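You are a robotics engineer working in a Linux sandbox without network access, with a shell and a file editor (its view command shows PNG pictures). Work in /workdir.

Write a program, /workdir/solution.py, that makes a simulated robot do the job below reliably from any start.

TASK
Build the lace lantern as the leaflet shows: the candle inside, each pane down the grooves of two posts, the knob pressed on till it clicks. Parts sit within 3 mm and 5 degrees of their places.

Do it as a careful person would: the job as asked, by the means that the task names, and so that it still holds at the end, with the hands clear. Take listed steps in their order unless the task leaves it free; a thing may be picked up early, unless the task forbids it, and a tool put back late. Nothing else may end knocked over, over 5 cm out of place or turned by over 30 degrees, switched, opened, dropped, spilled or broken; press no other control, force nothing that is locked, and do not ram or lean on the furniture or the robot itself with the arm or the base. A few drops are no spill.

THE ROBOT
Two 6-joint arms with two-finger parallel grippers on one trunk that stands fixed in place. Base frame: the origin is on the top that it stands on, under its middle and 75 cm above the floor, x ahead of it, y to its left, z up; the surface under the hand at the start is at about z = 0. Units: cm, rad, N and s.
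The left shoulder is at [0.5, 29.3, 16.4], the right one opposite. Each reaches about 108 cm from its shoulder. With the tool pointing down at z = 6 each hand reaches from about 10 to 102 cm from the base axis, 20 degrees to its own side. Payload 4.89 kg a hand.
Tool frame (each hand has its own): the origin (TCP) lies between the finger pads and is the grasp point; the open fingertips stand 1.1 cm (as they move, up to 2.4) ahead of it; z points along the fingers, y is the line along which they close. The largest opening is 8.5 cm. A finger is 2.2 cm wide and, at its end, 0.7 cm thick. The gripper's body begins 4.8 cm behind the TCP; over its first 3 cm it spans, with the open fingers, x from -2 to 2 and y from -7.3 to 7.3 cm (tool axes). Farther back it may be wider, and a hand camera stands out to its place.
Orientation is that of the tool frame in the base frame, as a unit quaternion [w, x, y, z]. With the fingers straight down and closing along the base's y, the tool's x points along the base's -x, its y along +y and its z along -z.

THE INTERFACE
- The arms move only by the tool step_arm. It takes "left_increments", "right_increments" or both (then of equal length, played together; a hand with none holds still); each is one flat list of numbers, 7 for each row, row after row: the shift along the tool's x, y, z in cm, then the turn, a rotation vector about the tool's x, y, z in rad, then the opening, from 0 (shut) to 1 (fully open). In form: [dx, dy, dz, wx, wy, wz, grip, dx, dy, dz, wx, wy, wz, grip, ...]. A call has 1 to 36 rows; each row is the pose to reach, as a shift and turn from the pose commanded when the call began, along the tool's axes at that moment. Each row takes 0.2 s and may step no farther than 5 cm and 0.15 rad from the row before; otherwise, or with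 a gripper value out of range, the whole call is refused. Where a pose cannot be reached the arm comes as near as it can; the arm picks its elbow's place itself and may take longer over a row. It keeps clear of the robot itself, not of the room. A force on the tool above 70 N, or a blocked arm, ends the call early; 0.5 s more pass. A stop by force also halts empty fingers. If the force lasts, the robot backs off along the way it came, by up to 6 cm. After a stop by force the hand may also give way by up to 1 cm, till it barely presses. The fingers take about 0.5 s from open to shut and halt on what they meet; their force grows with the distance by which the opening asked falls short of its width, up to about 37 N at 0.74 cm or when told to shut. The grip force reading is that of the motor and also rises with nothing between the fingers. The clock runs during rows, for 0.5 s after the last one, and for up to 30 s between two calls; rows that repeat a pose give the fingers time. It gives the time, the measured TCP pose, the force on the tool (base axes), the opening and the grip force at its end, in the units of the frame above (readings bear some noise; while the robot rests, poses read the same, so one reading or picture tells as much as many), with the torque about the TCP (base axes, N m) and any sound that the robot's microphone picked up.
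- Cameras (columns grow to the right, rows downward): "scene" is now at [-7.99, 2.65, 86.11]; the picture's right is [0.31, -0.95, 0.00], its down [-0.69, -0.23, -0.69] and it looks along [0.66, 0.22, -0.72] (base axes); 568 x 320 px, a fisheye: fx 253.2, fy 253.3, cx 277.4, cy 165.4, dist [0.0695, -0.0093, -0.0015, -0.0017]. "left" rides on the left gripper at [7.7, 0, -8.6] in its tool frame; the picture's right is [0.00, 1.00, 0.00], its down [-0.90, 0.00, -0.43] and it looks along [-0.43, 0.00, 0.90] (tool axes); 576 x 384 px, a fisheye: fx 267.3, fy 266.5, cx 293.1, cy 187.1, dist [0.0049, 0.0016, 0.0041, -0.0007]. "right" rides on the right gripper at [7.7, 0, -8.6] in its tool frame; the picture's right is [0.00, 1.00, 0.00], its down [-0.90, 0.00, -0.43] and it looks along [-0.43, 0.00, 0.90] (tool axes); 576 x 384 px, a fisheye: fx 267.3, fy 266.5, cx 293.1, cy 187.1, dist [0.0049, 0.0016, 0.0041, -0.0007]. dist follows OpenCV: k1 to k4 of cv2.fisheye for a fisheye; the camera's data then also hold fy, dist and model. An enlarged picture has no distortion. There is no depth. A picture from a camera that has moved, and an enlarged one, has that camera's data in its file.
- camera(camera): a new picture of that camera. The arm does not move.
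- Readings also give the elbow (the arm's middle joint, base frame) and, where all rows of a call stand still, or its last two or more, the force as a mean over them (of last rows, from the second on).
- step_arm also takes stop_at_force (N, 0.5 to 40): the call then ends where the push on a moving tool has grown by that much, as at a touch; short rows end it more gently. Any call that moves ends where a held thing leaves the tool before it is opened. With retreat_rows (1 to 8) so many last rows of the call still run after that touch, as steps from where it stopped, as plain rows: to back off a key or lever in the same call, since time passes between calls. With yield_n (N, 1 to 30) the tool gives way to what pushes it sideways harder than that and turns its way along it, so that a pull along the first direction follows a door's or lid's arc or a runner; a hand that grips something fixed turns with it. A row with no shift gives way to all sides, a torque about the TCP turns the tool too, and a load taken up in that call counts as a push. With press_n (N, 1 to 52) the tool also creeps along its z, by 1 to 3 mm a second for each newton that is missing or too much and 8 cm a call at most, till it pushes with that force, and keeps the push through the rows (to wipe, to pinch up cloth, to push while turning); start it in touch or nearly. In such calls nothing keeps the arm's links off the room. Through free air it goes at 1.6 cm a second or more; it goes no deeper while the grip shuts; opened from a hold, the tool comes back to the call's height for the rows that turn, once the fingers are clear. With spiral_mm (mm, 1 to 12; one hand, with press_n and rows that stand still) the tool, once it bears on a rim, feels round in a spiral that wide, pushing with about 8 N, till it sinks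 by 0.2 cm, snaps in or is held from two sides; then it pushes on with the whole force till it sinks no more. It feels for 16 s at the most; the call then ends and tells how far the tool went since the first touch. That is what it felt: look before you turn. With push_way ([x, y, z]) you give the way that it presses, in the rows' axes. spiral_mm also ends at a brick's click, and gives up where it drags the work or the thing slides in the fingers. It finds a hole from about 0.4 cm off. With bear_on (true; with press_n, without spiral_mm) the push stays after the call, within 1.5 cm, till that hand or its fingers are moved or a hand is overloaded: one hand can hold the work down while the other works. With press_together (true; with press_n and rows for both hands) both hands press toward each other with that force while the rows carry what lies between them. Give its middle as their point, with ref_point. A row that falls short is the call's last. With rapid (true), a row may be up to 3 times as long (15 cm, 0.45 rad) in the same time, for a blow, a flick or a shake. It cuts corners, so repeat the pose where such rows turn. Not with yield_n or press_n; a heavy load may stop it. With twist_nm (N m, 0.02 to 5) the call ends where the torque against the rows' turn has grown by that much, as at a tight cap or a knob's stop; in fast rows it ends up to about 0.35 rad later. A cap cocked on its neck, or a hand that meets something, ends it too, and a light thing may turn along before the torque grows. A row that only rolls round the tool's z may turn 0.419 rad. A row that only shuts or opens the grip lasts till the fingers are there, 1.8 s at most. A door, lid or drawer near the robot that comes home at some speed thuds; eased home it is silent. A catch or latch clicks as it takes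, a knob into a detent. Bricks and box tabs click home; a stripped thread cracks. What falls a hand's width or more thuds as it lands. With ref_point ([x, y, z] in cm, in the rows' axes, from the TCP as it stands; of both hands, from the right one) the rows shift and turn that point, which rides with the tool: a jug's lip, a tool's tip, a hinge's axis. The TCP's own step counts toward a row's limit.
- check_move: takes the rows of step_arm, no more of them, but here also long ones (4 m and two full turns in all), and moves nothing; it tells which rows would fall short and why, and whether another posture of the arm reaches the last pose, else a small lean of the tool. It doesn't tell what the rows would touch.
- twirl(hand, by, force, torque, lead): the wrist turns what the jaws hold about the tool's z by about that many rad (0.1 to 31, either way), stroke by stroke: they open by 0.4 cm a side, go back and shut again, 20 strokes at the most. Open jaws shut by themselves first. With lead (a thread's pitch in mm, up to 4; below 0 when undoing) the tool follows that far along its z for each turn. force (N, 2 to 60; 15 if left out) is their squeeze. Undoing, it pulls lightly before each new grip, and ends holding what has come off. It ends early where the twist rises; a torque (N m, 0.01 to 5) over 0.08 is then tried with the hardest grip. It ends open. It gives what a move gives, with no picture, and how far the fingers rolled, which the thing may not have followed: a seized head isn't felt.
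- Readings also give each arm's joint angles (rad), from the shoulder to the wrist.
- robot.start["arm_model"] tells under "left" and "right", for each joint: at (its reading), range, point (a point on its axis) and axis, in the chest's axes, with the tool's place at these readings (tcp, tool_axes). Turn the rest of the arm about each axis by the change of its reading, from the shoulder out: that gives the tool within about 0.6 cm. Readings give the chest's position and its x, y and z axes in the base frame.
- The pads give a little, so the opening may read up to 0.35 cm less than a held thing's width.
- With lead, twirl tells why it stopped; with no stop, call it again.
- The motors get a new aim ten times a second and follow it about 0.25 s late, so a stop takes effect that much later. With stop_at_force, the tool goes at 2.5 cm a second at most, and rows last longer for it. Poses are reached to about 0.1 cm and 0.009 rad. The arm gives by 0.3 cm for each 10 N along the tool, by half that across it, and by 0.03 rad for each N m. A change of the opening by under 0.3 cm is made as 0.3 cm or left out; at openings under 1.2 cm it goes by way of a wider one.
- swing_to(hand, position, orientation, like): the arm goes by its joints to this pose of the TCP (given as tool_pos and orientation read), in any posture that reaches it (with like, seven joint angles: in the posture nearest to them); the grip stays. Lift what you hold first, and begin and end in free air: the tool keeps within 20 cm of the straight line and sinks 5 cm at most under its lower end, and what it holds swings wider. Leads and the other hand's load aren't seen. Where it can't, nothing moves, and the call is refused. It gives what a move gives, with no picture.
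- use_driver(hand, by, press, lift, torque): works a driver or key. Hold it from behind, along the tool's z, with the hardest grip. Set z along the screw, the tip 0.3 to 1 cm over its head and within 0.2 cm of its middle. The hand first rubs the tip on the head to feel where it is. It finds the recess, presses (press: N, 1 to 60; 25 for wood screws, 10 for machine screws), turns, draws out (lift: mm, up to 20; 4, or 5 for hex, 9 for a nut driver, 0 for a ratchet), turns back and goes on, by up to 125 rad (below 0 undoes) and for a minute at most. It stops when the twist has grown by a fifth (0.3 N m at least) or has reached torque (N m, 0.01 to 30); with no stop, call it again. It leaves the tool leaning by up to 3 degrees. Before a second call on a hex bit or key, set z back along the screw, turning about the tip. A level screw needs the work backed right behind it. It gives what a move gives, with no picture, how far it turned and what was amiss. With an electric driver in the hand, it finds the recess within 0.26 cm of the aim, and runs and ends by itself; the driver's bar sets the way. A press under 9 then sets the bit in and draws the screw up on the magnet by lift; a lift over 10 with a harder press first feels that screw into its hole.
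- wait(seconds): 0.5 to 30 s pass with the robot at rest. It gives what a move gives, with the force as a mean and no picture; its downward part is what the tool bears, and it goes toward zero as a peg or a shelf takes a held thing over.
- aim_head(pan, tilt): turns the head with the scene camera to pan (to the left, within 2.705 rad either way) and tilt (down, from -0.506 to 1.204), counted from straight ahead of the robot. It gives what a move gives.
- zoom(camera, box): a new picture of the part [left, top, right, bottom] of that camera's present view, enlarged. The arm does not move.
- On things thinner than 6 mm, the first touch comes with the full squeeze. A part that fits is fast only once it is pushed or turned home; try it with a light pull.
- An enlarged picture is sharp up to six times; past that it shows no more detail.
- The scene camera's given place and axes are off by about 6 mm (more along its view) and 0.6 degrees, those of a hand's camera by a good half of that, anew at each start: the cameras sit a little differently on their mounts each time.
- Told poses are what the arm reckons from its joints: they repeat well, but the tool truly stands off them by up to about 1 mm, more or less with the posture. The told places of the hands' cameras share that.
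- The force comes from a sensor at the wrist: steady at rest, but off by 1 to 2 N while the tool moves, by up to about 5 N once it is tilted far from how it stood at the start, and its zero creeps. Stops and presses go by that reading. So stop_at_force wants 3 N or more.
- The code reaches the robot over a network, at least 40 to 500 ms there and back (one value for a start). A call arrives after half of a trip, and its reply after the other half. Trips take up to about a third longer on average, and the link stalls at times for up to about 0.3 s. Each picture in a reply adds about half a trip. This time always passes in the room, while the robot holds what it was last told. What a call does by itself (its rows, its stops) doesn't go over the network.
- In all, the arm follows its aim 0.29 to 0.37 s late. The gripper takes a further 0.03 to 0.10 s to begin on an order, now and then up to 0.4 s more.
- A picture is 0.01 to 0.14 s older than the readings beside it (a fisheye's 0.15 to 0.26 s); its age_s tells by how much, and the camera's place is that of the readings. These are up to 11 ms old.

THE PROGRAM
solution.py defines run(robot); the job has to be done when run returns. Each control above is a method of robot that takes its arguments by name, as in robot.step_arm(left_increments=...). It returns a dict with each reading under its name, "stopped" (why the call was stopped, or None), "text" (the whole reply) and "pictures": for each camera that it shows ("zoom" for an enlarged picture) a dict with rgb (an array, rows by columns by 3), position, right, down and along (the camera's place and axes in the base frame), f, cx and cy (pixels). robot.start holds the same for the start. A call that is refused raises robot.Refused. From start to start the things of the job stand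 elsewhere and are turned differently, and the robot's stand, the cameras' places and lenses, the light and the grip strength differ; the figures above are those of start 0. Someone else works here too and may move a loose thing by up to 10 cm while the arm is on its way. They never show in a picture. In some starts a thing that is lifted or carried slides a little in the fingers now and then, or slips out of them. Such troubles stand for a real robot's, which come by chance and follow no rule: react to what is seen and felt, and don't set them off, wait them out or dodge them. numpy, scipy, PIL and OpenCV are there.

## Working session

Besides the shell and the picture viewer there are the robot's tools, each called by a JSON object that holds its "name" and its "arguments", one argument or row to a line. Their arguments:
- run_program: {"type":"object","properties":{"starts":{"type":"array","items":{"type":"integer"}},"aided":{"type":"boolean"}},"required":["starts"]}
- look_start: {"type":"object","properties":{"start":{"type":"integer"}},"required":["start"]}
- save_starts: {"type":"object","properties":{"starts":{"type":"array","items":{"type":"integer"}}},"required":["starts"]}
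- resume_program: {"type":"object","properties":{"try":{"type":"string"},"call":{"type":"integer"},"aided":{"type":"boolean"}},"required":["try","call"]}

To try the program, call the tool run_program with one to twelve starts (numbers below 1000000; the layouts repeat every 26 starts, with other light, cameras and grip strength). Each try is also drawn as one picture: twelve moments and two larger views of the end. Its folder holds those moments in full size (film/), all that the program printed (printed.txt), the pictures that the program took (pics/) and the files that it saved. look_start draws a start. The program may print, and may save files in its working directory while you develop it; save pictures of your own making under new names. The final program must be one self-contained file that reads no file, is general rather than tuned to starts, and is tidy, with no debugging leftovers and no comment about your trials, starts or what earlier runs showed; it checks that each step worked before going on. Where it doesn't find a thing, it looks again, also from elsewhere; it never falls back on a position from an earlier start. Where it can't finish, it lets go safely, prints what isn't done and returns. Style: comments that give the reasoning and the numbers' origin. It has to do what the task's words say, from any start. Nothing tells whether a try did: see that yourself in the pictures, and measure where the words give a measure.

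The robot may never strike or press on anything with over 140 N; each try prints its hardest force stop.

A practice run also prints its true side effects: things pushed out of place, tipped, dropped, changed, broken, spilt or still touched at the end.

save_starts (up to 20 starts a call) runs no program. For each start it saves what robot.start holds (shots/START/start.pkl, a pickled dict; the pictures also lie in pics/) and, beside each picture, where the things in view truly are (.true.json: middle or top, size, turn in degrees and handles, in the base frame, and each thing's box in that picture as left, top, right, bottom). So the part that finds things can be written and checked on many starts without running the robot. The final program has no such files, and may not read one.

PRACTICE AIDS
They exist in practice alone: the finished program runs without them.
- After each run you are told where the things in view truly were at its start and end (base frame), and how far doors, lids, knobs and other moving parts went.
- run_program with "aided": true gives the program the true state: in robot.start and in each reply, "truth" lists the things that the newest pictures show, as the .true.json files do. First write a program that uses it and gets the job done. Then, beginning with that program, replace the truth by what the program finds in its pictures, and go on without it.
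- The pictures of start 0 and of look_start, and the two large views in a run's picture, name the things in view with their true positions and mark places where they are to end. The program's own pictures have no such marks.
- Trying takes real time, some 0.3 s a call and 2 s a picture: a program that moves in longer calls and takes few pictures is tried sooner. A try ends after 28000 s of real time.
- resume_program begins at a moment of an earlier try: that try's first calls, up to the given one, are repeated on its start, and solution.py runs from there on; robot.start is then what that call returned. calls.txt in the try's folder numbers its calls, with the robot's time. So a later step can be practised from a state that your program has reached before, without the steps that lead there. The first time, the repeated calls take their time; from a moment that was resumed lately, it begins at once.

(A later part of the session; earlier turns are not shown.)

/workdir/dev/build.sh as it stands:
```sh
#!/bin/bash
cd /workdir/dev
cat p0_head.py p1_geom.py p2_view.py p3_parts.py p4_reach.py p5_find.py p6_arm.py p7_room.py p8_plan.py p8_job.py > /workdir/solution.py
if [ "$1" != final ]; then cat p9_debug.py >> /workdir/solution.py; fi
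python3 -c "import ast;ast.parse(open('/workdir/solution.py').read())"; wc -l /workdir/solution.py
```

```bash
cd /workdir/dev; cat p8_plan.py p9_debug.py
```

```text
# --------------------------------------------------------------------------
# Planning: which arm takes which part, how, and to which seat
# --------------------------------------------------------------------------

class Grasp:
    """The tool's pose T in a part's frame. The pinch lies `reach` ahead of the TCP, and the fingertips
    `bite` beyond it. Drawn back by `back`, the fingertips are 1.5 cm clear of the part."""

    def __init__(self, kind, width, pinch, lean, bite, cost):
        self.reach, self.cost = fingertip(width) - bite, cost
        self.T = pinch @ fingers_down((0, 0, 0), 0, lean) @ pose((0, 0, -self.reach))
        points = carry(inverse(self.T), kind.points)
        self.back = fingertip(width) - points[np.abs(points[:, 0]) < 3, 2].min() + 1.5


class Step:
    """One picture of the leaflet: how its parts are taken and where they go.

    pinches: points between the pads, in the part's frame; floor: how far down the part the fingertips go;
    width: the part's width there; gap: the open fingers' room on each side; rise: the lift that frees it
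    from its store; hover: the height over its seat at which it is lined up; entered: the height under which
    it can only be in its guide; seats: its poses in the base's frame, with all turns that count as the same."""

    def __init__(self, kind, pinches, floor, width, gap, rise, hover, entered, seats):
        self.kind, self.width, self.rise, self.seats = kind, width, rise, seats
        self.hover, self.entered = hover, entered
        self.opening = min(width + 2 * gap, FULL_OPENING)
        depth = pinches[0][2, 3] - floor
        # A leaning pad dips one corner (1.1 cm out, rounded by 0.4 cm), so it bites less and holds less surely.
        bites = {lean: min(depth, 0.4 + (depth - 0.4 - 0.7 * abs(np.sin(lean))) / np.cos(lean))
                 for lean in (0, -0.25, 0.25, -0.5, 0.5, -0.8, 0.8)}
        self.grasps = [Grasp(kind, width, pinch, lean, bite, 16 * abs(lean))
                       for pinch in pinches for lean, bite in bites.items()]
        # A part on its side is taken with the fingers halfway between its axis and upright, their lowest
        # corner 1.5 mm over the table. Turning the hand about their closing line then stands it up.
        self.side_grasps = [Grasp(kind, width, pinch, lean, 0.4 + (width / 2 - 0.55 - 0.7 * np.cos(lean)) / abs(np.sin(lean)),
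                                  16 * abs(lean - np.copysign(0.8, lean)))
                            for pinch in pinches for lean in (-0.6, 0.6, -0.8, 0.8, -1.0, 1.0)]


def turns(count, T=np.eye(4)):
    return [level(0, 0, 0, 2 * np.pi * index / count) @ T for index in range(count)]


def raised(z):
    return pose((0, 0, z))


STEPS = [
    Step(CUP, turns(12, raised(1.4)), floor=0.66, width=4.8, gap=1.2, rise=3, hover=1.5, entered=0.36,
         seats=turns(12, raised(1.65))),
    Step(CANDLE, turns(12, raised(3.1)), floor=1.4, width=3.8, gap=1.2, rise=3, hover=2.3, entered=0.6,
         seats=turns(12, raised(2.4))),
    Step(POST, turns(4, raised(11.6)), floor=9.7, width=1.8, gap=0.9, rise=4, hover=2.5, entered=0.8,
         seats=turns(4, pose((-PITCH, -PITCH, 0.7)))),
    Step(PANE, turns(2, raised(10.0)), floor=8.1, width=0.3, gap=0.85, rise=5, hover=13.7, entered=4.0,
         seats=[T @ flip for T in turns(4, pose((0, -PITCH, BASE_TOP))) for flip in turns(2)]),
    Step(FRAME, [T @ flip for T in turns(4, pose((0, PITCH, 0.8))) for flip in turns(2)], floor=0.13, width=2.6,
         gap=1.1, rise=3, hover=2.2, entered=0.5, seats=turns(4, raised(POST_TOP))),
    Step(ROOF, turns(8, raised(5.3)), floor=4.25, width=2.6, gap=1.2, rise=3, hover=2.0, entered=0.45,
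         seats=turns(4, raised(14.5))),
    Step(KNOB, turns(12, raised(2.0)), floor=0.5, width=2.75, gap=1.2, rise=3, hover=2.0, entered=0.55,
         seats=turns(12, raised(20.5))),
]
STEP_OF = {step.kind: step for step in STEPS}
FAR = 7.0       # the first look at a part is from this much farther back, to take in its surroundings
ABOVE = 3.0     # and the first look at its seat from this much above the hover, in case it has slid down


class Seat:
    """Where a part is to be put: at `place` in the frame of `holder`, or with none, on the bare table."""

    def __init__(self, holder, place, hover):
        self.holder, self.place, self.hover = holder, place, hover

    def pose(self):
        return self.holder.T @ self.place if self.holder else self.place


class Plan:
    """`path` holds the joint rows that the arm will pass, for the other arm to keep off."""

    def __init__(self, arm, piece, grasp, seat, path):
        self.arm, self.piece, self.grasp, self.seat, self.path = arm, piece, grasp, seat, path
        self.step = STEP_OF[piece.kind]

    def likeness(self, arm, piece, grasp, seat):
        """What it costs to try again with this much in common, if this plan has failed."""
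        return (arm is self.arm) * (3 + 2 * (piece is self.piece) + 3 * np.allclose(grasp.T, self.grasp.T) +
                                    3 * np.allclose(seat.place, self.seat.place))


class Planner:
    def __init__(self, room):
        self.room = room
        self.builders, self.last_arm = room.arms, None
        self.failed = []            # the plans that have failed since the last success

    def loose(self, step):
        return [piece for piece in self.room.all(step.kind) if not piece.built_in()]

    def free_seats(self, step, holder):
        if holder.kind is BASE:
            places, hover = step.seats, step.hover
        else:
            places, hover = [place @ T for place in holder.kind.holds[1] for T in turns(4 if step.kind is POST else 2)], step.rise - 1.5
        taken = [piece.place[:3, 3] for piece in self.room.group(holder)[1:] if piece.kind is step.kind]
        return [Seat(holder, place, hover) for place in places
                if not any(np.allclose(place[:3, 3], spot) for spot in taken)]

    def pickups(self, arm, piece, blocks):
        """The grasps by which an arm can take a piece, or already holds it, with their costs and joint rows."""
        step = STEP_OF[piece.kind]
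        if arm.load:
            arm.grasp.T = inverse(arm.hold)
            return [(arm.grasp, 0, arm.q[None])] if arm.load is piece else []
        clearance, found = Clearance(arm.linkage, blocks, [step.width, step.opening], 0.08), []
        for grasp in step.grasps if tilt_of(piece.T) < 0.9 else step.side_grasps:
            T = piece.T @ grasp.T
            cost, rows = clearance.rating([T @ raised(-grasp.back - FAR), T @ raised(-grasp.back), T,
                                           shifted(T, step.rise * UP)])
            if rows is not None:
                found.append((grasp, cost + grasp.cost, rows))
        return found

    def plan(self, arms, pieces, seats, extra=()):
        """The easiest way for one of the arms to take one of the pieces to one of the seats, or None.

        While it picks up, it also keeps off the boxes `extra`."""
        options = []
        for arm, piece in itertools.product(arms, pieces):
            step, rated = STEP_OF[piece.kind], {}
            blocks = self.room.obstacles(arm, [piece], partner=False)
            clearance = Clearance(arm.linkage, blocks, [step.width, step.opening], 0.08)
            for (grasp, cost, pick), seat in itertools.product(self.pickups(arm, piece, blocks + list(extra)), seats):
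                T = seat.pose() @ grasp.T
                key = tuple(np.rint(100 * T).ravel())
                if key not in rated:
                    rated[key] = clearance.rating([shifted(T, z * UP) for z in (seat.hover + ABOVE, seat.hover / 2, 0)])
                put_cost, put = rated[key]
                if put is not None:
                    # Turning the wrist and changing arms take time.
                    effort = abs(put[0, 5] - pick[0, 5]) + np.abs(pick[0] - arm.q) @ (1, 1, 1, 0, 0, 1)
                    total = cost + put_cost + 0.3 * effort + 3 * (arm is not self.last_arm)
                    total += sum(plan.likeness(arm, piece, grasp, seat) for plan in self.failed)
                    options.append((total, arm, piece, grasp, seat, blocks, pick, put))
        options.sort(key=lambda option: option[0])
        for _, arm, piece, grasp, seat, blocks, pick, put in options[:40]:
            load, width = carry(inverse(grasp.T), piece.kind.points), STEP_OF[piece.kind].width
            legs = Clearance(arm.linkage, blocks, [width], TRAVEL_MARGIN, load).route(pick[-1], put[0], 15)
            if legs:
                return Plan(arm, piece, grasp, seat, np.vstack([pick, *legs, put]))
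        return None

    def to_lantern(self, step, arms, extra=()):
        seats = self.free_seats(step, self.room.all(BASE)[0])
        return self.plan([arm for arm in arms if arm in self.builders], self.loose(step), seats, extra)

    def rehearse(self):
        """Plans the whole build. Returns the plans, and the pieces for which there is none."""
        before = [(piece, piece.T, piece.holder, piece.place) for piece in self.room.pieces]
        plans, awkward, last_arm, base = [], [], self.last_arm, self.room.all(BASE)[0]
        for step in STEPS:
            for _ in self.loose(step):
                plan = self.to_lantern(step, self.builders)
                if plan:
                    plans.append(plan)
                    plan.piece.seat(base, plan.seat.place)
                    self.last_arm = plan.arm
                else:
                    awkward.append(self.loose(step)[0])
                    awkward[-1].seat(base, self.free_seats(step, base)[0].place)
        for piece, *state in before:
            piece.T, piece.holder, piece.place = state
        self.last_arm = last_arm
        return plans, awkward

    def finished_lantern(self):
        T = self.room.all(BASE)[0].T
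        return [block((-6.5, -6.5, 0), (6.5, 6.5, 16.5), T), block((-3, -3, 0), (3, 3, 24), T)]

    def bare_spots(self, piece):
        """Places on the table with room for a piece: the roomiest first, and those on its way to the lantern."""
        room, radius = self.room, np.linalg.norm(piece.kind.points[:, :2], axis=1).max()
        bare = cv2.blur((room.wood > 0).astype(np.float32), (int(2 * (radius + 1) / CELL),) * 2) > 0.93
        spots = TABLE[::5, ::5][(bare & room.area())[::5, ::5]]
        fixtures = [b for other in room.others([piece]) for b in other.blocks()] + MAST[:2]
        gaps = Boxes(fixtures + [arm.linkage.foot for arm in room.arms]).distances(spots + 2 * UP).min(1) - radius
        halfway = (piece.T + room.all(BASE)[0].T)[:3, 3] / 2
        costs = 3 * np.maximum(6 - gaps, 0) + 0.2 * np.linalg.norm(spots - halfway, axis=1)
        return [spots[index] for index in np.argsort(costs) if gaps[index] > 1.5]

    def relay(self, piece, arms, onward=True):
        """A plan that puts a piece down where, if `onward`, a building arm can take it up again."""
        room, step = self.room, STEP_OF[piece.kind]
        stores = [other for other in room.pieces if other.kind.holds[0] is piece.kind]
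        if stores:
            return None if piece.holder in stores else self.plan(arms, [piece], self.free_seats(step, stores[0]))
        home, held = piece.T, [(arm, arm.load) for arm in room.arms]
        for spot in self.bare_spots(piece)[:60]:
            seats = [Seat(None, level(*spot, yaw_of(home)) @ T, 1.5) for T in turns(12)]
            for arm in room.arms:
                arm.load = None
            piece.T = seats[0].place
            rest = self.to_lantern(step, self.builders, self.finished_lantern()) if onward else None
            piece.T = home
            for arm, load in held:
                arm.load = load
            if not onward or rest and rest.grasp.cost < 5:
                plan = self.plan(arms, [piece], seats)
                if plan:
                    return plan
        return None


# ---- DEBUG
import time as _time, traceback as _tb, pickle as _pk
np.set_printoptions(precision=2, suppress=True, linewidth=170)
_S = {"n": 0, "clock": 0, "t0": _time.time(), "calls": 0, "pics": 0}
def _fmt(T): return f"[{T[0,3]:.2f} {T[1,3]:.2f} {T[2,3]:.2f} yaw {np.degrees(yaw_of(T)):.1f} tilt {np.degrees(min(tilt_of(T),np.pi-tilt_of(T))):.1f}]"
_print = print
def _log(*a):
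    with open("log.txt", "a") as f: _print(f"{_S['clock']:6.1f} c{_S['calls']}", *a, file=f)
def print(*a):
    _log(*a)
    if not str(a[0]).startswith(" "): _print(*a)
_S["depth"] = 0
def _spy_fit(name):
    inner = globals()[name]
    def outer(pieces, view, *a, **k):
        group = pieces if isinstance(pieces, list) else [pieces]
        before, mid = group[0].T, group[0].middle(); _S["depth"] += 1
        try: fit = inner(pieces, view, *a, **k)
        finally: _S["depth"] -= 1
        if _S["depth"]: return fit
        if name == "locate" and a[1][0] == 0.1: _S.setdefault("faces", []).append(round(float(fit), 2))
        if name == "locate" and a[1][0] == 0.1:
            if len(_S["faces"]) == 4: _log("  faces", _S.pop("faces"))
            return fit
        others = a[{"locate": 2, "follow_up": 2, "locate_standing": 1, "locate_stored": 0, "locate_held": 1}[name]]
        _S["n"] += 1; frame = a[0] if name in ("locate", "follow_up", "locate_held") else before
        d = (group[0].middle() - mid) @ frame[:3, :3]; t = turn_of(group[0].T @ inverse(before)) @ frame[:3, :3]
        col = coloured(group, view, [p for p in others if p not in group]) if group[0].kind.colour and view.table is not None else 0
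        _log(f"  {name[-6:]}#{_S['n']} p{_S['pics']} {group[0].kind.name}x{len(group)} fit {fit:.2f} col {col:.2f} d {d} {(1000*t).round()} -> {_fmt(group[0].T)}")
        im = view.rgb[:, :, ::-1].copy()
        for m, p in zip(matches_of(group, view, 3, screens_of(others)), group):
            for u, w in zip(m.pixels, m.misfit(p.T, 1.5)[1]):
                cv2.circle(im, (int(u[0] * 8), int(u[1] * 8)), 10, (0, 255, 0) if w > 0.3 else (0, 0, 255), -1, cv2.LINE_AA, 3)
        cv2.imwrite(f"L{_S['n']:03d}.jpg", im)
        return fit
    globals()[name] = outer
for _n in ("locate", "follow_up", "locate_standing", "locate_stored", "locate_held"): _spy_fit(_n)
def _wrap(cls, name, show):
    inner = getattr(cls, name)
    def outer(self, *a, **k):
        _log(name, show(self, *a, **k))
        return inner(self, *a, **k)
    setattr(cls, name, outer)
_wrap(Job, "fetch", lambda s, p, r: f"{p.step.kind.name} {p.arm.name} {_fmt(p.piece.T @ p.grasp.T)}")
_wrap(Job, "deliver", lambda s, p: f"{p.step.kind.name} {p.arm.name} to {p.seat.holder and p.seat.holder.kind.name} width {p.arm.width} {_fmt(p.seat.pose() @ p.grasp.T)}")
_wrap(Room, "scan", lambda s, c: f"{c.name} missing {[g[0].kind.name for g in s.missing]}")
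_cal = Camera.calibrate
def _c(self):
    _cal(self); _log("mount", self.name, self.mount[:3, 3], 1000 * turn_of(self.mount), f"trust {self.trust:.2f}")
Camera.calibrate = _c
class _Spy:
    def __init__(self, robot): self._r = robot; self.start = robot.start; self.Refused = robot.Refused
    def __getattr__(self, name):
        f = getattr(self._r, name)
        def g(**k):
            r = f(**k); _S["calls"] += 1; _S["clock"] = r.get("clock", _S["clock"]); _S["pics"] += len(r.get("pictures") or {})
            if r.get("stopped") and "as much as was asked" not in r["stopped"]: _log("  STOP", r["stopped"])
            if name == "check_move" and "fall short" in r["text"]: _log("  CHECK", r["text"][:300])
            extra = {a: b for a, b in r.items() if a == "heard" or "out of reach" in a}
            if extra: _log("  EXTRA", extra)
            return r
        return g
class _P(_pk.Pickler):
    def persistent_id(self, o):
        if isinstance(o, _Spy): return ("robot",)
        if isinstance(o, Kind): return ("kind", o.name)
        if isinstance(o, Step): return ("step", o.kind.name)
        if isinstance(o, type) and globals().get(o.__name__) is o and o.__module__ == Job.__module__: return ("cls", o.__name__)
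        if isinstance(o, np.ndarray) and o.ndim == 3 and o.shape[2] == 3 and o.size > 1e5: return ("img",)
class _U(_pk.Unpickler):
    def persistent_load(self, p):
        if p[0] == "kind": return next(k for k in globals().values() if isinstance(k, Kind) and k.name == p[1])
        if p[0] == "step": return next(k for k in STEPS if k.kind.name == p[1])
        return self.robot if p[0] == "robot" else None if p[0] == "img" else globals()[p[1]]
_build_on = Job.build_on
def _pl(self):
    with open(f"state_{_S['calls']}.pkl", "wb") as f: _P(f).dump(self)
    _log(f"STATE {self.next_step() and self.next_step().kind.name}")
    return _build_on(self)
Job.build_on = _pl
_run = run
def run(robot):
    try:
        if robot.start["clock"] > 0:
            name, call = open("/workdir/dev/resume.txt").read().split()
            u = _U(open(f"/workdir/runs/{name}/state_{call}.pkl", "rb")); u.robot = _Spy(robot); _S["calls"] = int(call)
            job = u.load()
            Room.survey = Job.prepare = lambda self: None
            Job.__init__ = lambda self, robot: self.__dict__.update(job.__dict__)
        _run(_Spy(robot))
    except Exception: print(_tb.format_exc())
    print("END real", round(_time.time() - _S["t0"]), "cpu", round(_time.process_time()), "pics", _S["pics"])
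# ---- forced drops (practice only)
import os as _os
if _os.path.exists("/workdir/dev/drop.txt"):
    _kinds = open("/workdir/dev/drop.txt").read().split()
    _deliver = Job.deliver; _done = set()
    def _dropping(self, plan):
        name, arm, room = plan.piece.kind.name, plan.arm, self.room
        if name in _kinds and name not in _done and plan.seat.holder:
            _done.add(name); rng = np.random.default_rng(int(abs(arm.T[0, 3] * 1000))); u = rng.random()
            room.make_way(arm.partner, plan.path)
            if u < 0.5:
                legs = room.route(arm, arm.linkage.joints(self.outlook(plan))[0], True)
                rows = np.vstack(legs); k = int(len(rows) * rng.uniform(0.1, 0.9)) + 1; arm.follow([rows[:k + 1]]); T = arm.linkage.chain(rows[min(k + 2, len(rows) - 1)])[0][0]
            else:
                room.travel(arm, self.outlook(plan)); T = self.over(plan, plan.seat.hover + rng.uniform(0, 2), rng.normal(0, 0.5, 2)); arm.go(T)
            _log(f"DROP {name} u {u:.2f} at {_fmt(plan.piece.T)}")
            arm.load = None; arm.opening = plan.step.opening; arm.play(arm.line(T, 2) + [T] * 3); arm.grip(0.0); plan.piece.astray = True
            raise Trouble(f"the {name} was dropped")
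        return _deliver(self, plan)
    Job.deliver = _dropping
_seek = Room.seek
def _sk(self, piece):
    global locate_tumbled
    inner, last = locate_tumbled, []
    def spy(p, views, *a): last[:] = views; return inner(p, views, *a)
    locate_tumbled = spy
    try: _seek(self, piece)
    finally:
        locate_tumbled = inner
        for view in last:
            _S["n"] += 1; im = view.rgb[:, :, ::-1].copy(); (m,) = matches_of([piece], view, 3, screens_of(self.others([piece])))
            for u, w in zip(m.pixels, m.misfit(piece.T, 1.5)[1]): cv2.circle(im, (int(u[0] * 8), int(u[1] * 8)), 10, (0, 255, 0) if w > 0.3 else (0, 0, 255), -1, cv2.LINE_AA, 3)
            cv2.imwrite(f"L{_S['n']:03d}.jpg", im); _log(f"  sought#{_S['n']}")
Room.seek = _sk
```

```bash
cd /workdir/dev; cat p8_job.py; ./build.sh
```

```text
# --------------------------------------------------------------------------
# The job
# --------------------------------------------------------------------------

# Where a part lands on the rim of its seat, the next tries are this far aside: a socket takes it from 0.15 cm off.
NUDGES = [(0, 0), (0, 0), (0.13, 0.13), (-0.13, -0.13), (0.13, -0.13), (-0.13, 0.13),
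          (0.3, 0), (-0.3, 0), (0, 0.3), (0, -0.3)]


class Job:
    def __init__(self, robot):
        self.room = Room(robot)
        self.planner = Planner(self.room)

    # ---- looking closely

    def inspect(self, arm, group, reach):
        """Measures a thing at rest, or one stored part, with a hand's camera. If it has gone, finds it anew."""
        room, piece = self.room, group[0]
        view = arm.camera.enlarge(points_of(group), reach + 0.5)
        tumbled = not piece.holder and not piece.stands()
        if piece.holder:
            fit = locate_stored(piece, view, room.others(group))
        elif tumbled:
            fit = locate_tumbled(piece, [view], room.others(group), 0.12)
        else:
            fit = locate_standing(group, view, reach, room.others(group))
            room.lay_flat(group)
        # On bare wood, or on other things, outlines fit by 0.3 at the most.
        if fit < 0.4:
            if tumbled:
                piece.astray = True
            else:
                room.refind(room.group(piece), arm.camera)
            raise Trouble(f"the {piece.kind.name} isn't where it was")
        return view

    def face(self, post, view):
        """Turns a post's pose by the quarters that bring its grooves where the picture shows them."""
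        first, fits = post.T, []
        for T in turns(4):
            post.T = first @ T
            fit = locate([post], view, post.T, (0.1, 0.1, 0, 0, 0, 0), self.room.others([post]), (0, 0, 0, 0, 0, 0.03))
            fits.append((fit, post.T, post.place @ T if post.holder else None))
        _, post.T, post.place = max(fits, key=lambda fit: fit[0])

    def sight(self, plan, reach):
        """Measures the part in the hand and its holder in one picture, so that the camera's errors cancel."""
        room, arm, piece, holder = self.room, plan.arm, plan.piece, plan.seat.holder
        group = room.group(holder) if holder else []
        view = arm.camera.enlarge(points_of(group + [piece]), 1.5)
        if locate_held(piece, view, arm.T @ raised(arm.grasp.reach), group) < 0.3:
            piece.T = arm.T @ arm.hold
            raise Trouble(f"the {piece.kind.name} doesn't show in the hand")
        arm.hold = inverse(arm.T) @ piece.T
        # Sunk in the fingers, it only leaves the hand higher up; turned or moved aside, it needs a new plan.
        aside = (inverse(arm.hold) - arm.grasp.T)[:2, 3]
        if np.linalg.norm(aside) > 1 or np.linalg.norm(turn_of(arm.hold @ arm.grasp.T)) > 0.15:
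            raise Trouble(f"the {piece.kind.name} has turned in the fingers")
        shown = exposure(group, view, screens_of(room.others(group))) if holder else 0
        if shown > 0.6:
            before = holder.T
            fit = follow_up(group, view, holder.T, [(reach, reach, 0, 0, 0, reach / 20)], room.others(group),
                            (0.1, 0.1, 0, 0, 0, 0.005))
            if fit < 0.35:
                move_together(group, before @ inverse(holder.T))
                # Just over the seat, the part and its shadow cover too much for a poor fit to mean anything.
                if shown > 0.9 and reach > 0.5:
                    room.refind(group, arm.camera)
                    raise Trouble(f"the {holder.kind.name} isn't where it was")

    def outlook(self, plan):
        """A tool pose over the seat, or some way aside where the load would hide the holder from the camera."""
        room, arm = self.room, plan.arm
        T = self.over(plan, plan.seat.hover + ABOVE)
        for aside in (0, 3, -5, 6, -9) if plan.seat.holder else ():
            candidate = shifted(T, aside * unit(T[:3, 0] * (1, 1, 0)))
            lens = arm.camera.lens(candidate)
            lens.screens = Piece(plan.piece.kind, candidate @ arm.hold).solids()
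            if exposure(room.group(plan.seat.holder), lens, []) > 0.9 and (
                    not aside or room.clearance(arm).rating([candidate])[1] is not None):
                return candidate
        return T

    def confirm(self, arm, piece):
        """Whether a part that has been let go shows within 3 mm and 5 degrees of where it was put."""
        room, group = self.room, self.room.group(piece)
        view = arm.camera.enlarge(points_of(group), 1.0)
        if piece.holder:
            locate(group, view, group[0].T, (0.3, 0.3, 0, 0, 0, 0.02), room.others(group))
        meant, play = piece.T, (0.15, 0.15, 0.15, 0.03, 0.03, 0.05 if piece.kind.period else 0)
        fit = locate([piece], view, pose(piece.middle()), np.zeros(6), room.others([piece]), play)
        there, piece.T = piece.lies_at(meant), meant
        print(f"   confirm {piece.kind.name} fit {fit:.2f} {there}")
        return fit > 0.35 and there

    # ---- handling

    @staticmethod
    def over(plan, height, aside=(0, 0)):
        """The tool pose that holds the part so high over its seat."""
        return plan.seat.pose() @ pose((*aside, height)) @ inverse(plan.arm.hold)

    def fetch(self, plan, replan):
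        """Takes up a part. `replan` chooses the grasp again once the part has been seen from near by."""
        room, arm, step = self.room, plan.arm, plan.step
        room.make_way(arm.partner, plan.path)
        arm.opening = step.opening
        room.travel(arm, plan.piece.T @ plan.grasp.T @ raised(-plan.grasp.back - FAR))
        group = room.group(plan.piece)
        # A row of panes also fits fairly well one slot farther on, so the search spans that.
        view = self.inspect(arm, group, 5.0 if group[0].kind is RACK else 2.0)
        for post in (piece for piece in group if piece.kind is POST):
            self.face(post, view)
        plan = replan()
        if plan is None:
            raise Trouble(f"the {step.kind.name} needs another plan")
        piece, grasp = plan.piece, plan.grasp
        room.make_way(arm.partner, plan.path)
        room.travel(arm, piece.T @ grasp.T @ raised(-grasp.back))
        self.inspect(arm, [piece], 0.6)

        T = piece.T @ grasp.T
        arm.go(T @ raised(1 - grasp.back))
        if arm.feel(T, 8, 0.5):
            arm.go(T @ raised(-grasp.back))
            raise Trouble(f"the fingers met something on their way to the {step.kind.name}")
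        arm.grip(0.0)
        # The pads give by up to 0.35 cm.
        if not step.width - min(0.45, 0.7 * step.width) < arm.width < step.width + 0.3:
            arm.grip(step.opening)
            arm.go(T @ raised(-grasp.back))
            raise Trouble(f"the fingers missed the {step.kind.name}")
        arm.load, arm.grasp, arm.hold, arm.held_width = piece, copy.copy(grasp), inverse(grasp.T), arm.width
        way = piece.T[:3, 2] if piece.holder else UP
        piece.holder = None
        arm.go(shifted(arm.aim, step.rise * way), 0.8)
        return plan

    def lower(self, plan, aside, allowance):
        """Feels a part down into its seat. Returns whether it has gone home, to within `allowance`."""
        arm, piece, hover = plan.arm, plan.piece, plan.seat.hover

        def proud():
            return piece.T[2, 3] - plan.seat.pose()[2, 3]

        arm.go(self.over(plan, hover - 0.3, aside), 0.5)
        # A long way down the grooves may go faster between its entry and its end.
        stages = [(hover - 2.5, 6, 0.2), (2.0, 8, 0.45)] if hover > 5 else []
        for height, force, pace in stages + [(-0.8, 6, 0.2)]:
            if arm.feel(self.over(plan, height, aside), force, pace):
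                break
        else:
            arm.go(self.over(plan, hover, aside), 0.5)
            raise Trouble(f"nothing bears the {piece.kind.name} where it should stand")
        print(f"   touched {piece.kind.name} proud {proud():.2f} aside {aside} force {arm.force}")
        if proud() > min(plan.step.entered, hover - 1.2):
            return False
        if piece.kind is KNOB and plan.seat.holder:
            # Push fits want up to 30 N, and at that the arm gives by 0.9 cm.
            arm.heard = ""
            arm.feel(self.over(plan, -1.3, aside), 32, 0.08)
            return "snap" in arm.heard or "click" in arm.heard
        if proud() > 0.2:
            arm.feel(self.over(plan, -0.5, aside), 8, 0.15)
            print(f"   pushed proud {proud():.2f} force {arm.force}")
        return proud() < allowance

    def release(self, arm):
        step, arm.load = STEP_OF[arm.load.kind], None
        arm.grip(step.opening)
        arm.go(arm.aim @ raised(-arm.grasp.back - 1), 1.2)

    def deliver(self, plan):
        """Brings the part in the hand to its seat and lets it go there."""
        room, arm, piece, seat = self.room, plan.arm, plan.piece, plan.seat
        room.make_way(arm.partner, plan.path)
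        room.travel(arm, self.outlook(plan))
        self.sight(plan, 1.0)
        arm.go(self.over(plan, seat.hover), 0.8)
        for attempt, aside in enumerate(NUDGES):
            self.sight(plan, 0.3)
            # A part that stops a little high may have sunk in the fingers on its way, which the next look shows.
            # If it does so again, its height is measured wrongly, and the look after letting go has to tell.
            if self.lower(plan, aside, 0.45 if attempt else 0.25):
                break
            arm.go(self.over(plan, seat.hover, aside), 0.5)
        else:
            raise Trouble(f"the {piece.kind.name} doesn't go home")
        self.release(arm)
        piece.T, piece.holder, piece.place = seat.pose(), seat.holder, seat.place
        if not self.confirm(arm, piece):
            piece.astray = True
            raise Trouble(f"the {piece.kind.name} doesn't show in its place")

    def carry_out(self, plan, replan):
        self.planner.last_arm = plan.arm
        try:
            plan = plan if plan.arm.load else self.fetch(plan, replan)
            self.deliver(plan)
        except Trouble:
            self.planner.failed.append(plan)
            raise
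        self.planner.failed = []

    # ---- the whole

    def free_to_act(self):
        """The arm that still holds a part, or else both."""
        return [arm for arm in self.room.arms if arm.load] or self.room.arms

    def relay(self, piece):
        """Moves a part to where a building arm can take it."""
        plan = self.planner.relay(piece, self.free_to_act())
        if plan is None:
            raise Trouble(f"no arm can bring the {piece.kind.name} to the lantern")
        self.carry_out(plan, lambda: self.planner.relay(piece, [plan.arm]))

    def next_step(self):
        return next((step for step in STEPS if self.planner.loose(step)), None)

    def build_on(self):
        """Does the leaflet's next step for one part."""
        step, arms = self.next_step(), self.free_to_act()
        if step is None:
            return
        plan = self.planner.to_lantern(step, arms)
        if plan is None:
            self.relay(arms[0].load or self.room.chance.choice(self.planner.loose(step)))
        else:
            self.carry_out(plan, lambda: self.planner.to_lantern(step, [plan.arm]))

    def recover(self, piece):
        """Finds a part that has left the fingers or doesn't show where it was put. It may lie in a seat all the same."""
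        room, step = self.room, STEP_OF[piece.kind]
        for arm in room.arms:
            if np.linalg.norm(arm.T[:3, 3] - piece.middle()) < 15 and not arm.load:
                self.raise_hand(arm)
        piece.holder = None
        room.seek(piece)
        if piece.stands():
            room.lay_flat([piece])
        for holder in (other for other in room.pieces if other.kind is BASE or other.kind.holds[0] is piece.kind):
            for seat in self.planner.free_seats(step, holder):
                # Only a knob that has clicked is fast, so that one is always put on again.
                if piece.lies_at(seat.pose()) and piece.kind is not KNOB:
                    return piece.seat(holder, seat.place)

    def persist(self, action):
        """Repeats an action till it goes through, first finding whatever a failed try has lost."""
        for _ in range(8):
            try:
                self.room.search()
                for piece in [piece for piece in self.room.pieces if piece.astray]:
                    self.recover(piece)
                return action()
            except Trouble as trouble:
                reason = str(trouble)
                print(f"Trying again: {reason}.")
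        raise Stuck(reason)

    def prepare(self):
        """An arm whose shoulder would sweep through the lantern doesn't build. It hands over what the
        other can't reach, and stands aside while it still can."""
        room, planner = self.room, self.planner
        middle = room.all(BASE)[0].T[:2, 3]
        planner.builders = [arm for arm in room.arms
                            if np.linalg.norm(middle - arm.linkage.root[:2]) > SHOULDER_SWEEP + 10.5]
        plans, awkward = planner.rehearse()
        for piece in awkward:
            with contextlib.suppress(Stuck):        # seen from near by, it may yet prove to be within reach
                self.persist(lambda: self.planner.relay(piece, self.free_to_act()) and self.relay(piece))
        path = np.vstack([plan.path for plan in (planner.rehearse()[0] if awkward else plans)])
        for arm in room.arms:
            if arm not in planner.builders:
                self.persist(lambda: room.make_way(arm, path, planner.finished_lantern()))

    def build(self):
        # Thirteen parts, and some to spare for relays.
        for _ in range(25):
            if self.next_step() is None:
                return
            self.persist(self.build_on)
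        raise Stuck("the parts don't stay in their places")

    def let_go(self, arm):
        """Puts down what a hand still holds: in its store or on bare table, or else right below."""
        with contextlib.suppress(Trouble):
            plan = self.planner.relay(arm.load, [arm], onward=False)
            if plan:
                self.deliver(plan)
        if arm.load:
            with contextlib.suppress(Trouble):
                arm.feel(shifted(arm.aim, -(arm.load.points()[:, 2].min() + 0.5) * UP), 4, 0.3)
                self.release(arm)

    def raise_hand(self, arm):
        """Takes a hand well clear of what is under it."""
        for away in (12 * UP, 7 * UP, -7 * arm.T[:3, 2]):
            T = shifted(arm.aim, away)
            rows = arm.linkage.joints(between(arm.aim, T, 8))
            if rows is not None and self.room.clearance(arm).passes(rows):
                with contextlib.suppress(Trouble):
                    return arm.follow([rows])

    def undone(self):
        return [step.kind.name for step in STEPS
                if sum(piece.built_in() and not piece.astray for piece in self.room.all(step.kind)) <
                (4 if step.kind in (POST, PANE) else 1)]

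    def run(self):
        try:
            self.room.survey()
            self.prepare()
            self.build()
        except (Stuck, Trouble) as reason:
            for arm in self.room.arms:
                if arm.load:
                    self.let_go(arm)
            print(f"Stopped: {reason}.")
        if self.planner.last_arm:
            self.raise_hand(self.planner.last_arm)
        undone = self.undone()
        print(f"Not built in: {', '.join(undone)}." if undone else "The lantern is built, and the knob has clicked.")


def run(robot):
    Job(robot).run()
2310 /workdir/solution.py
```

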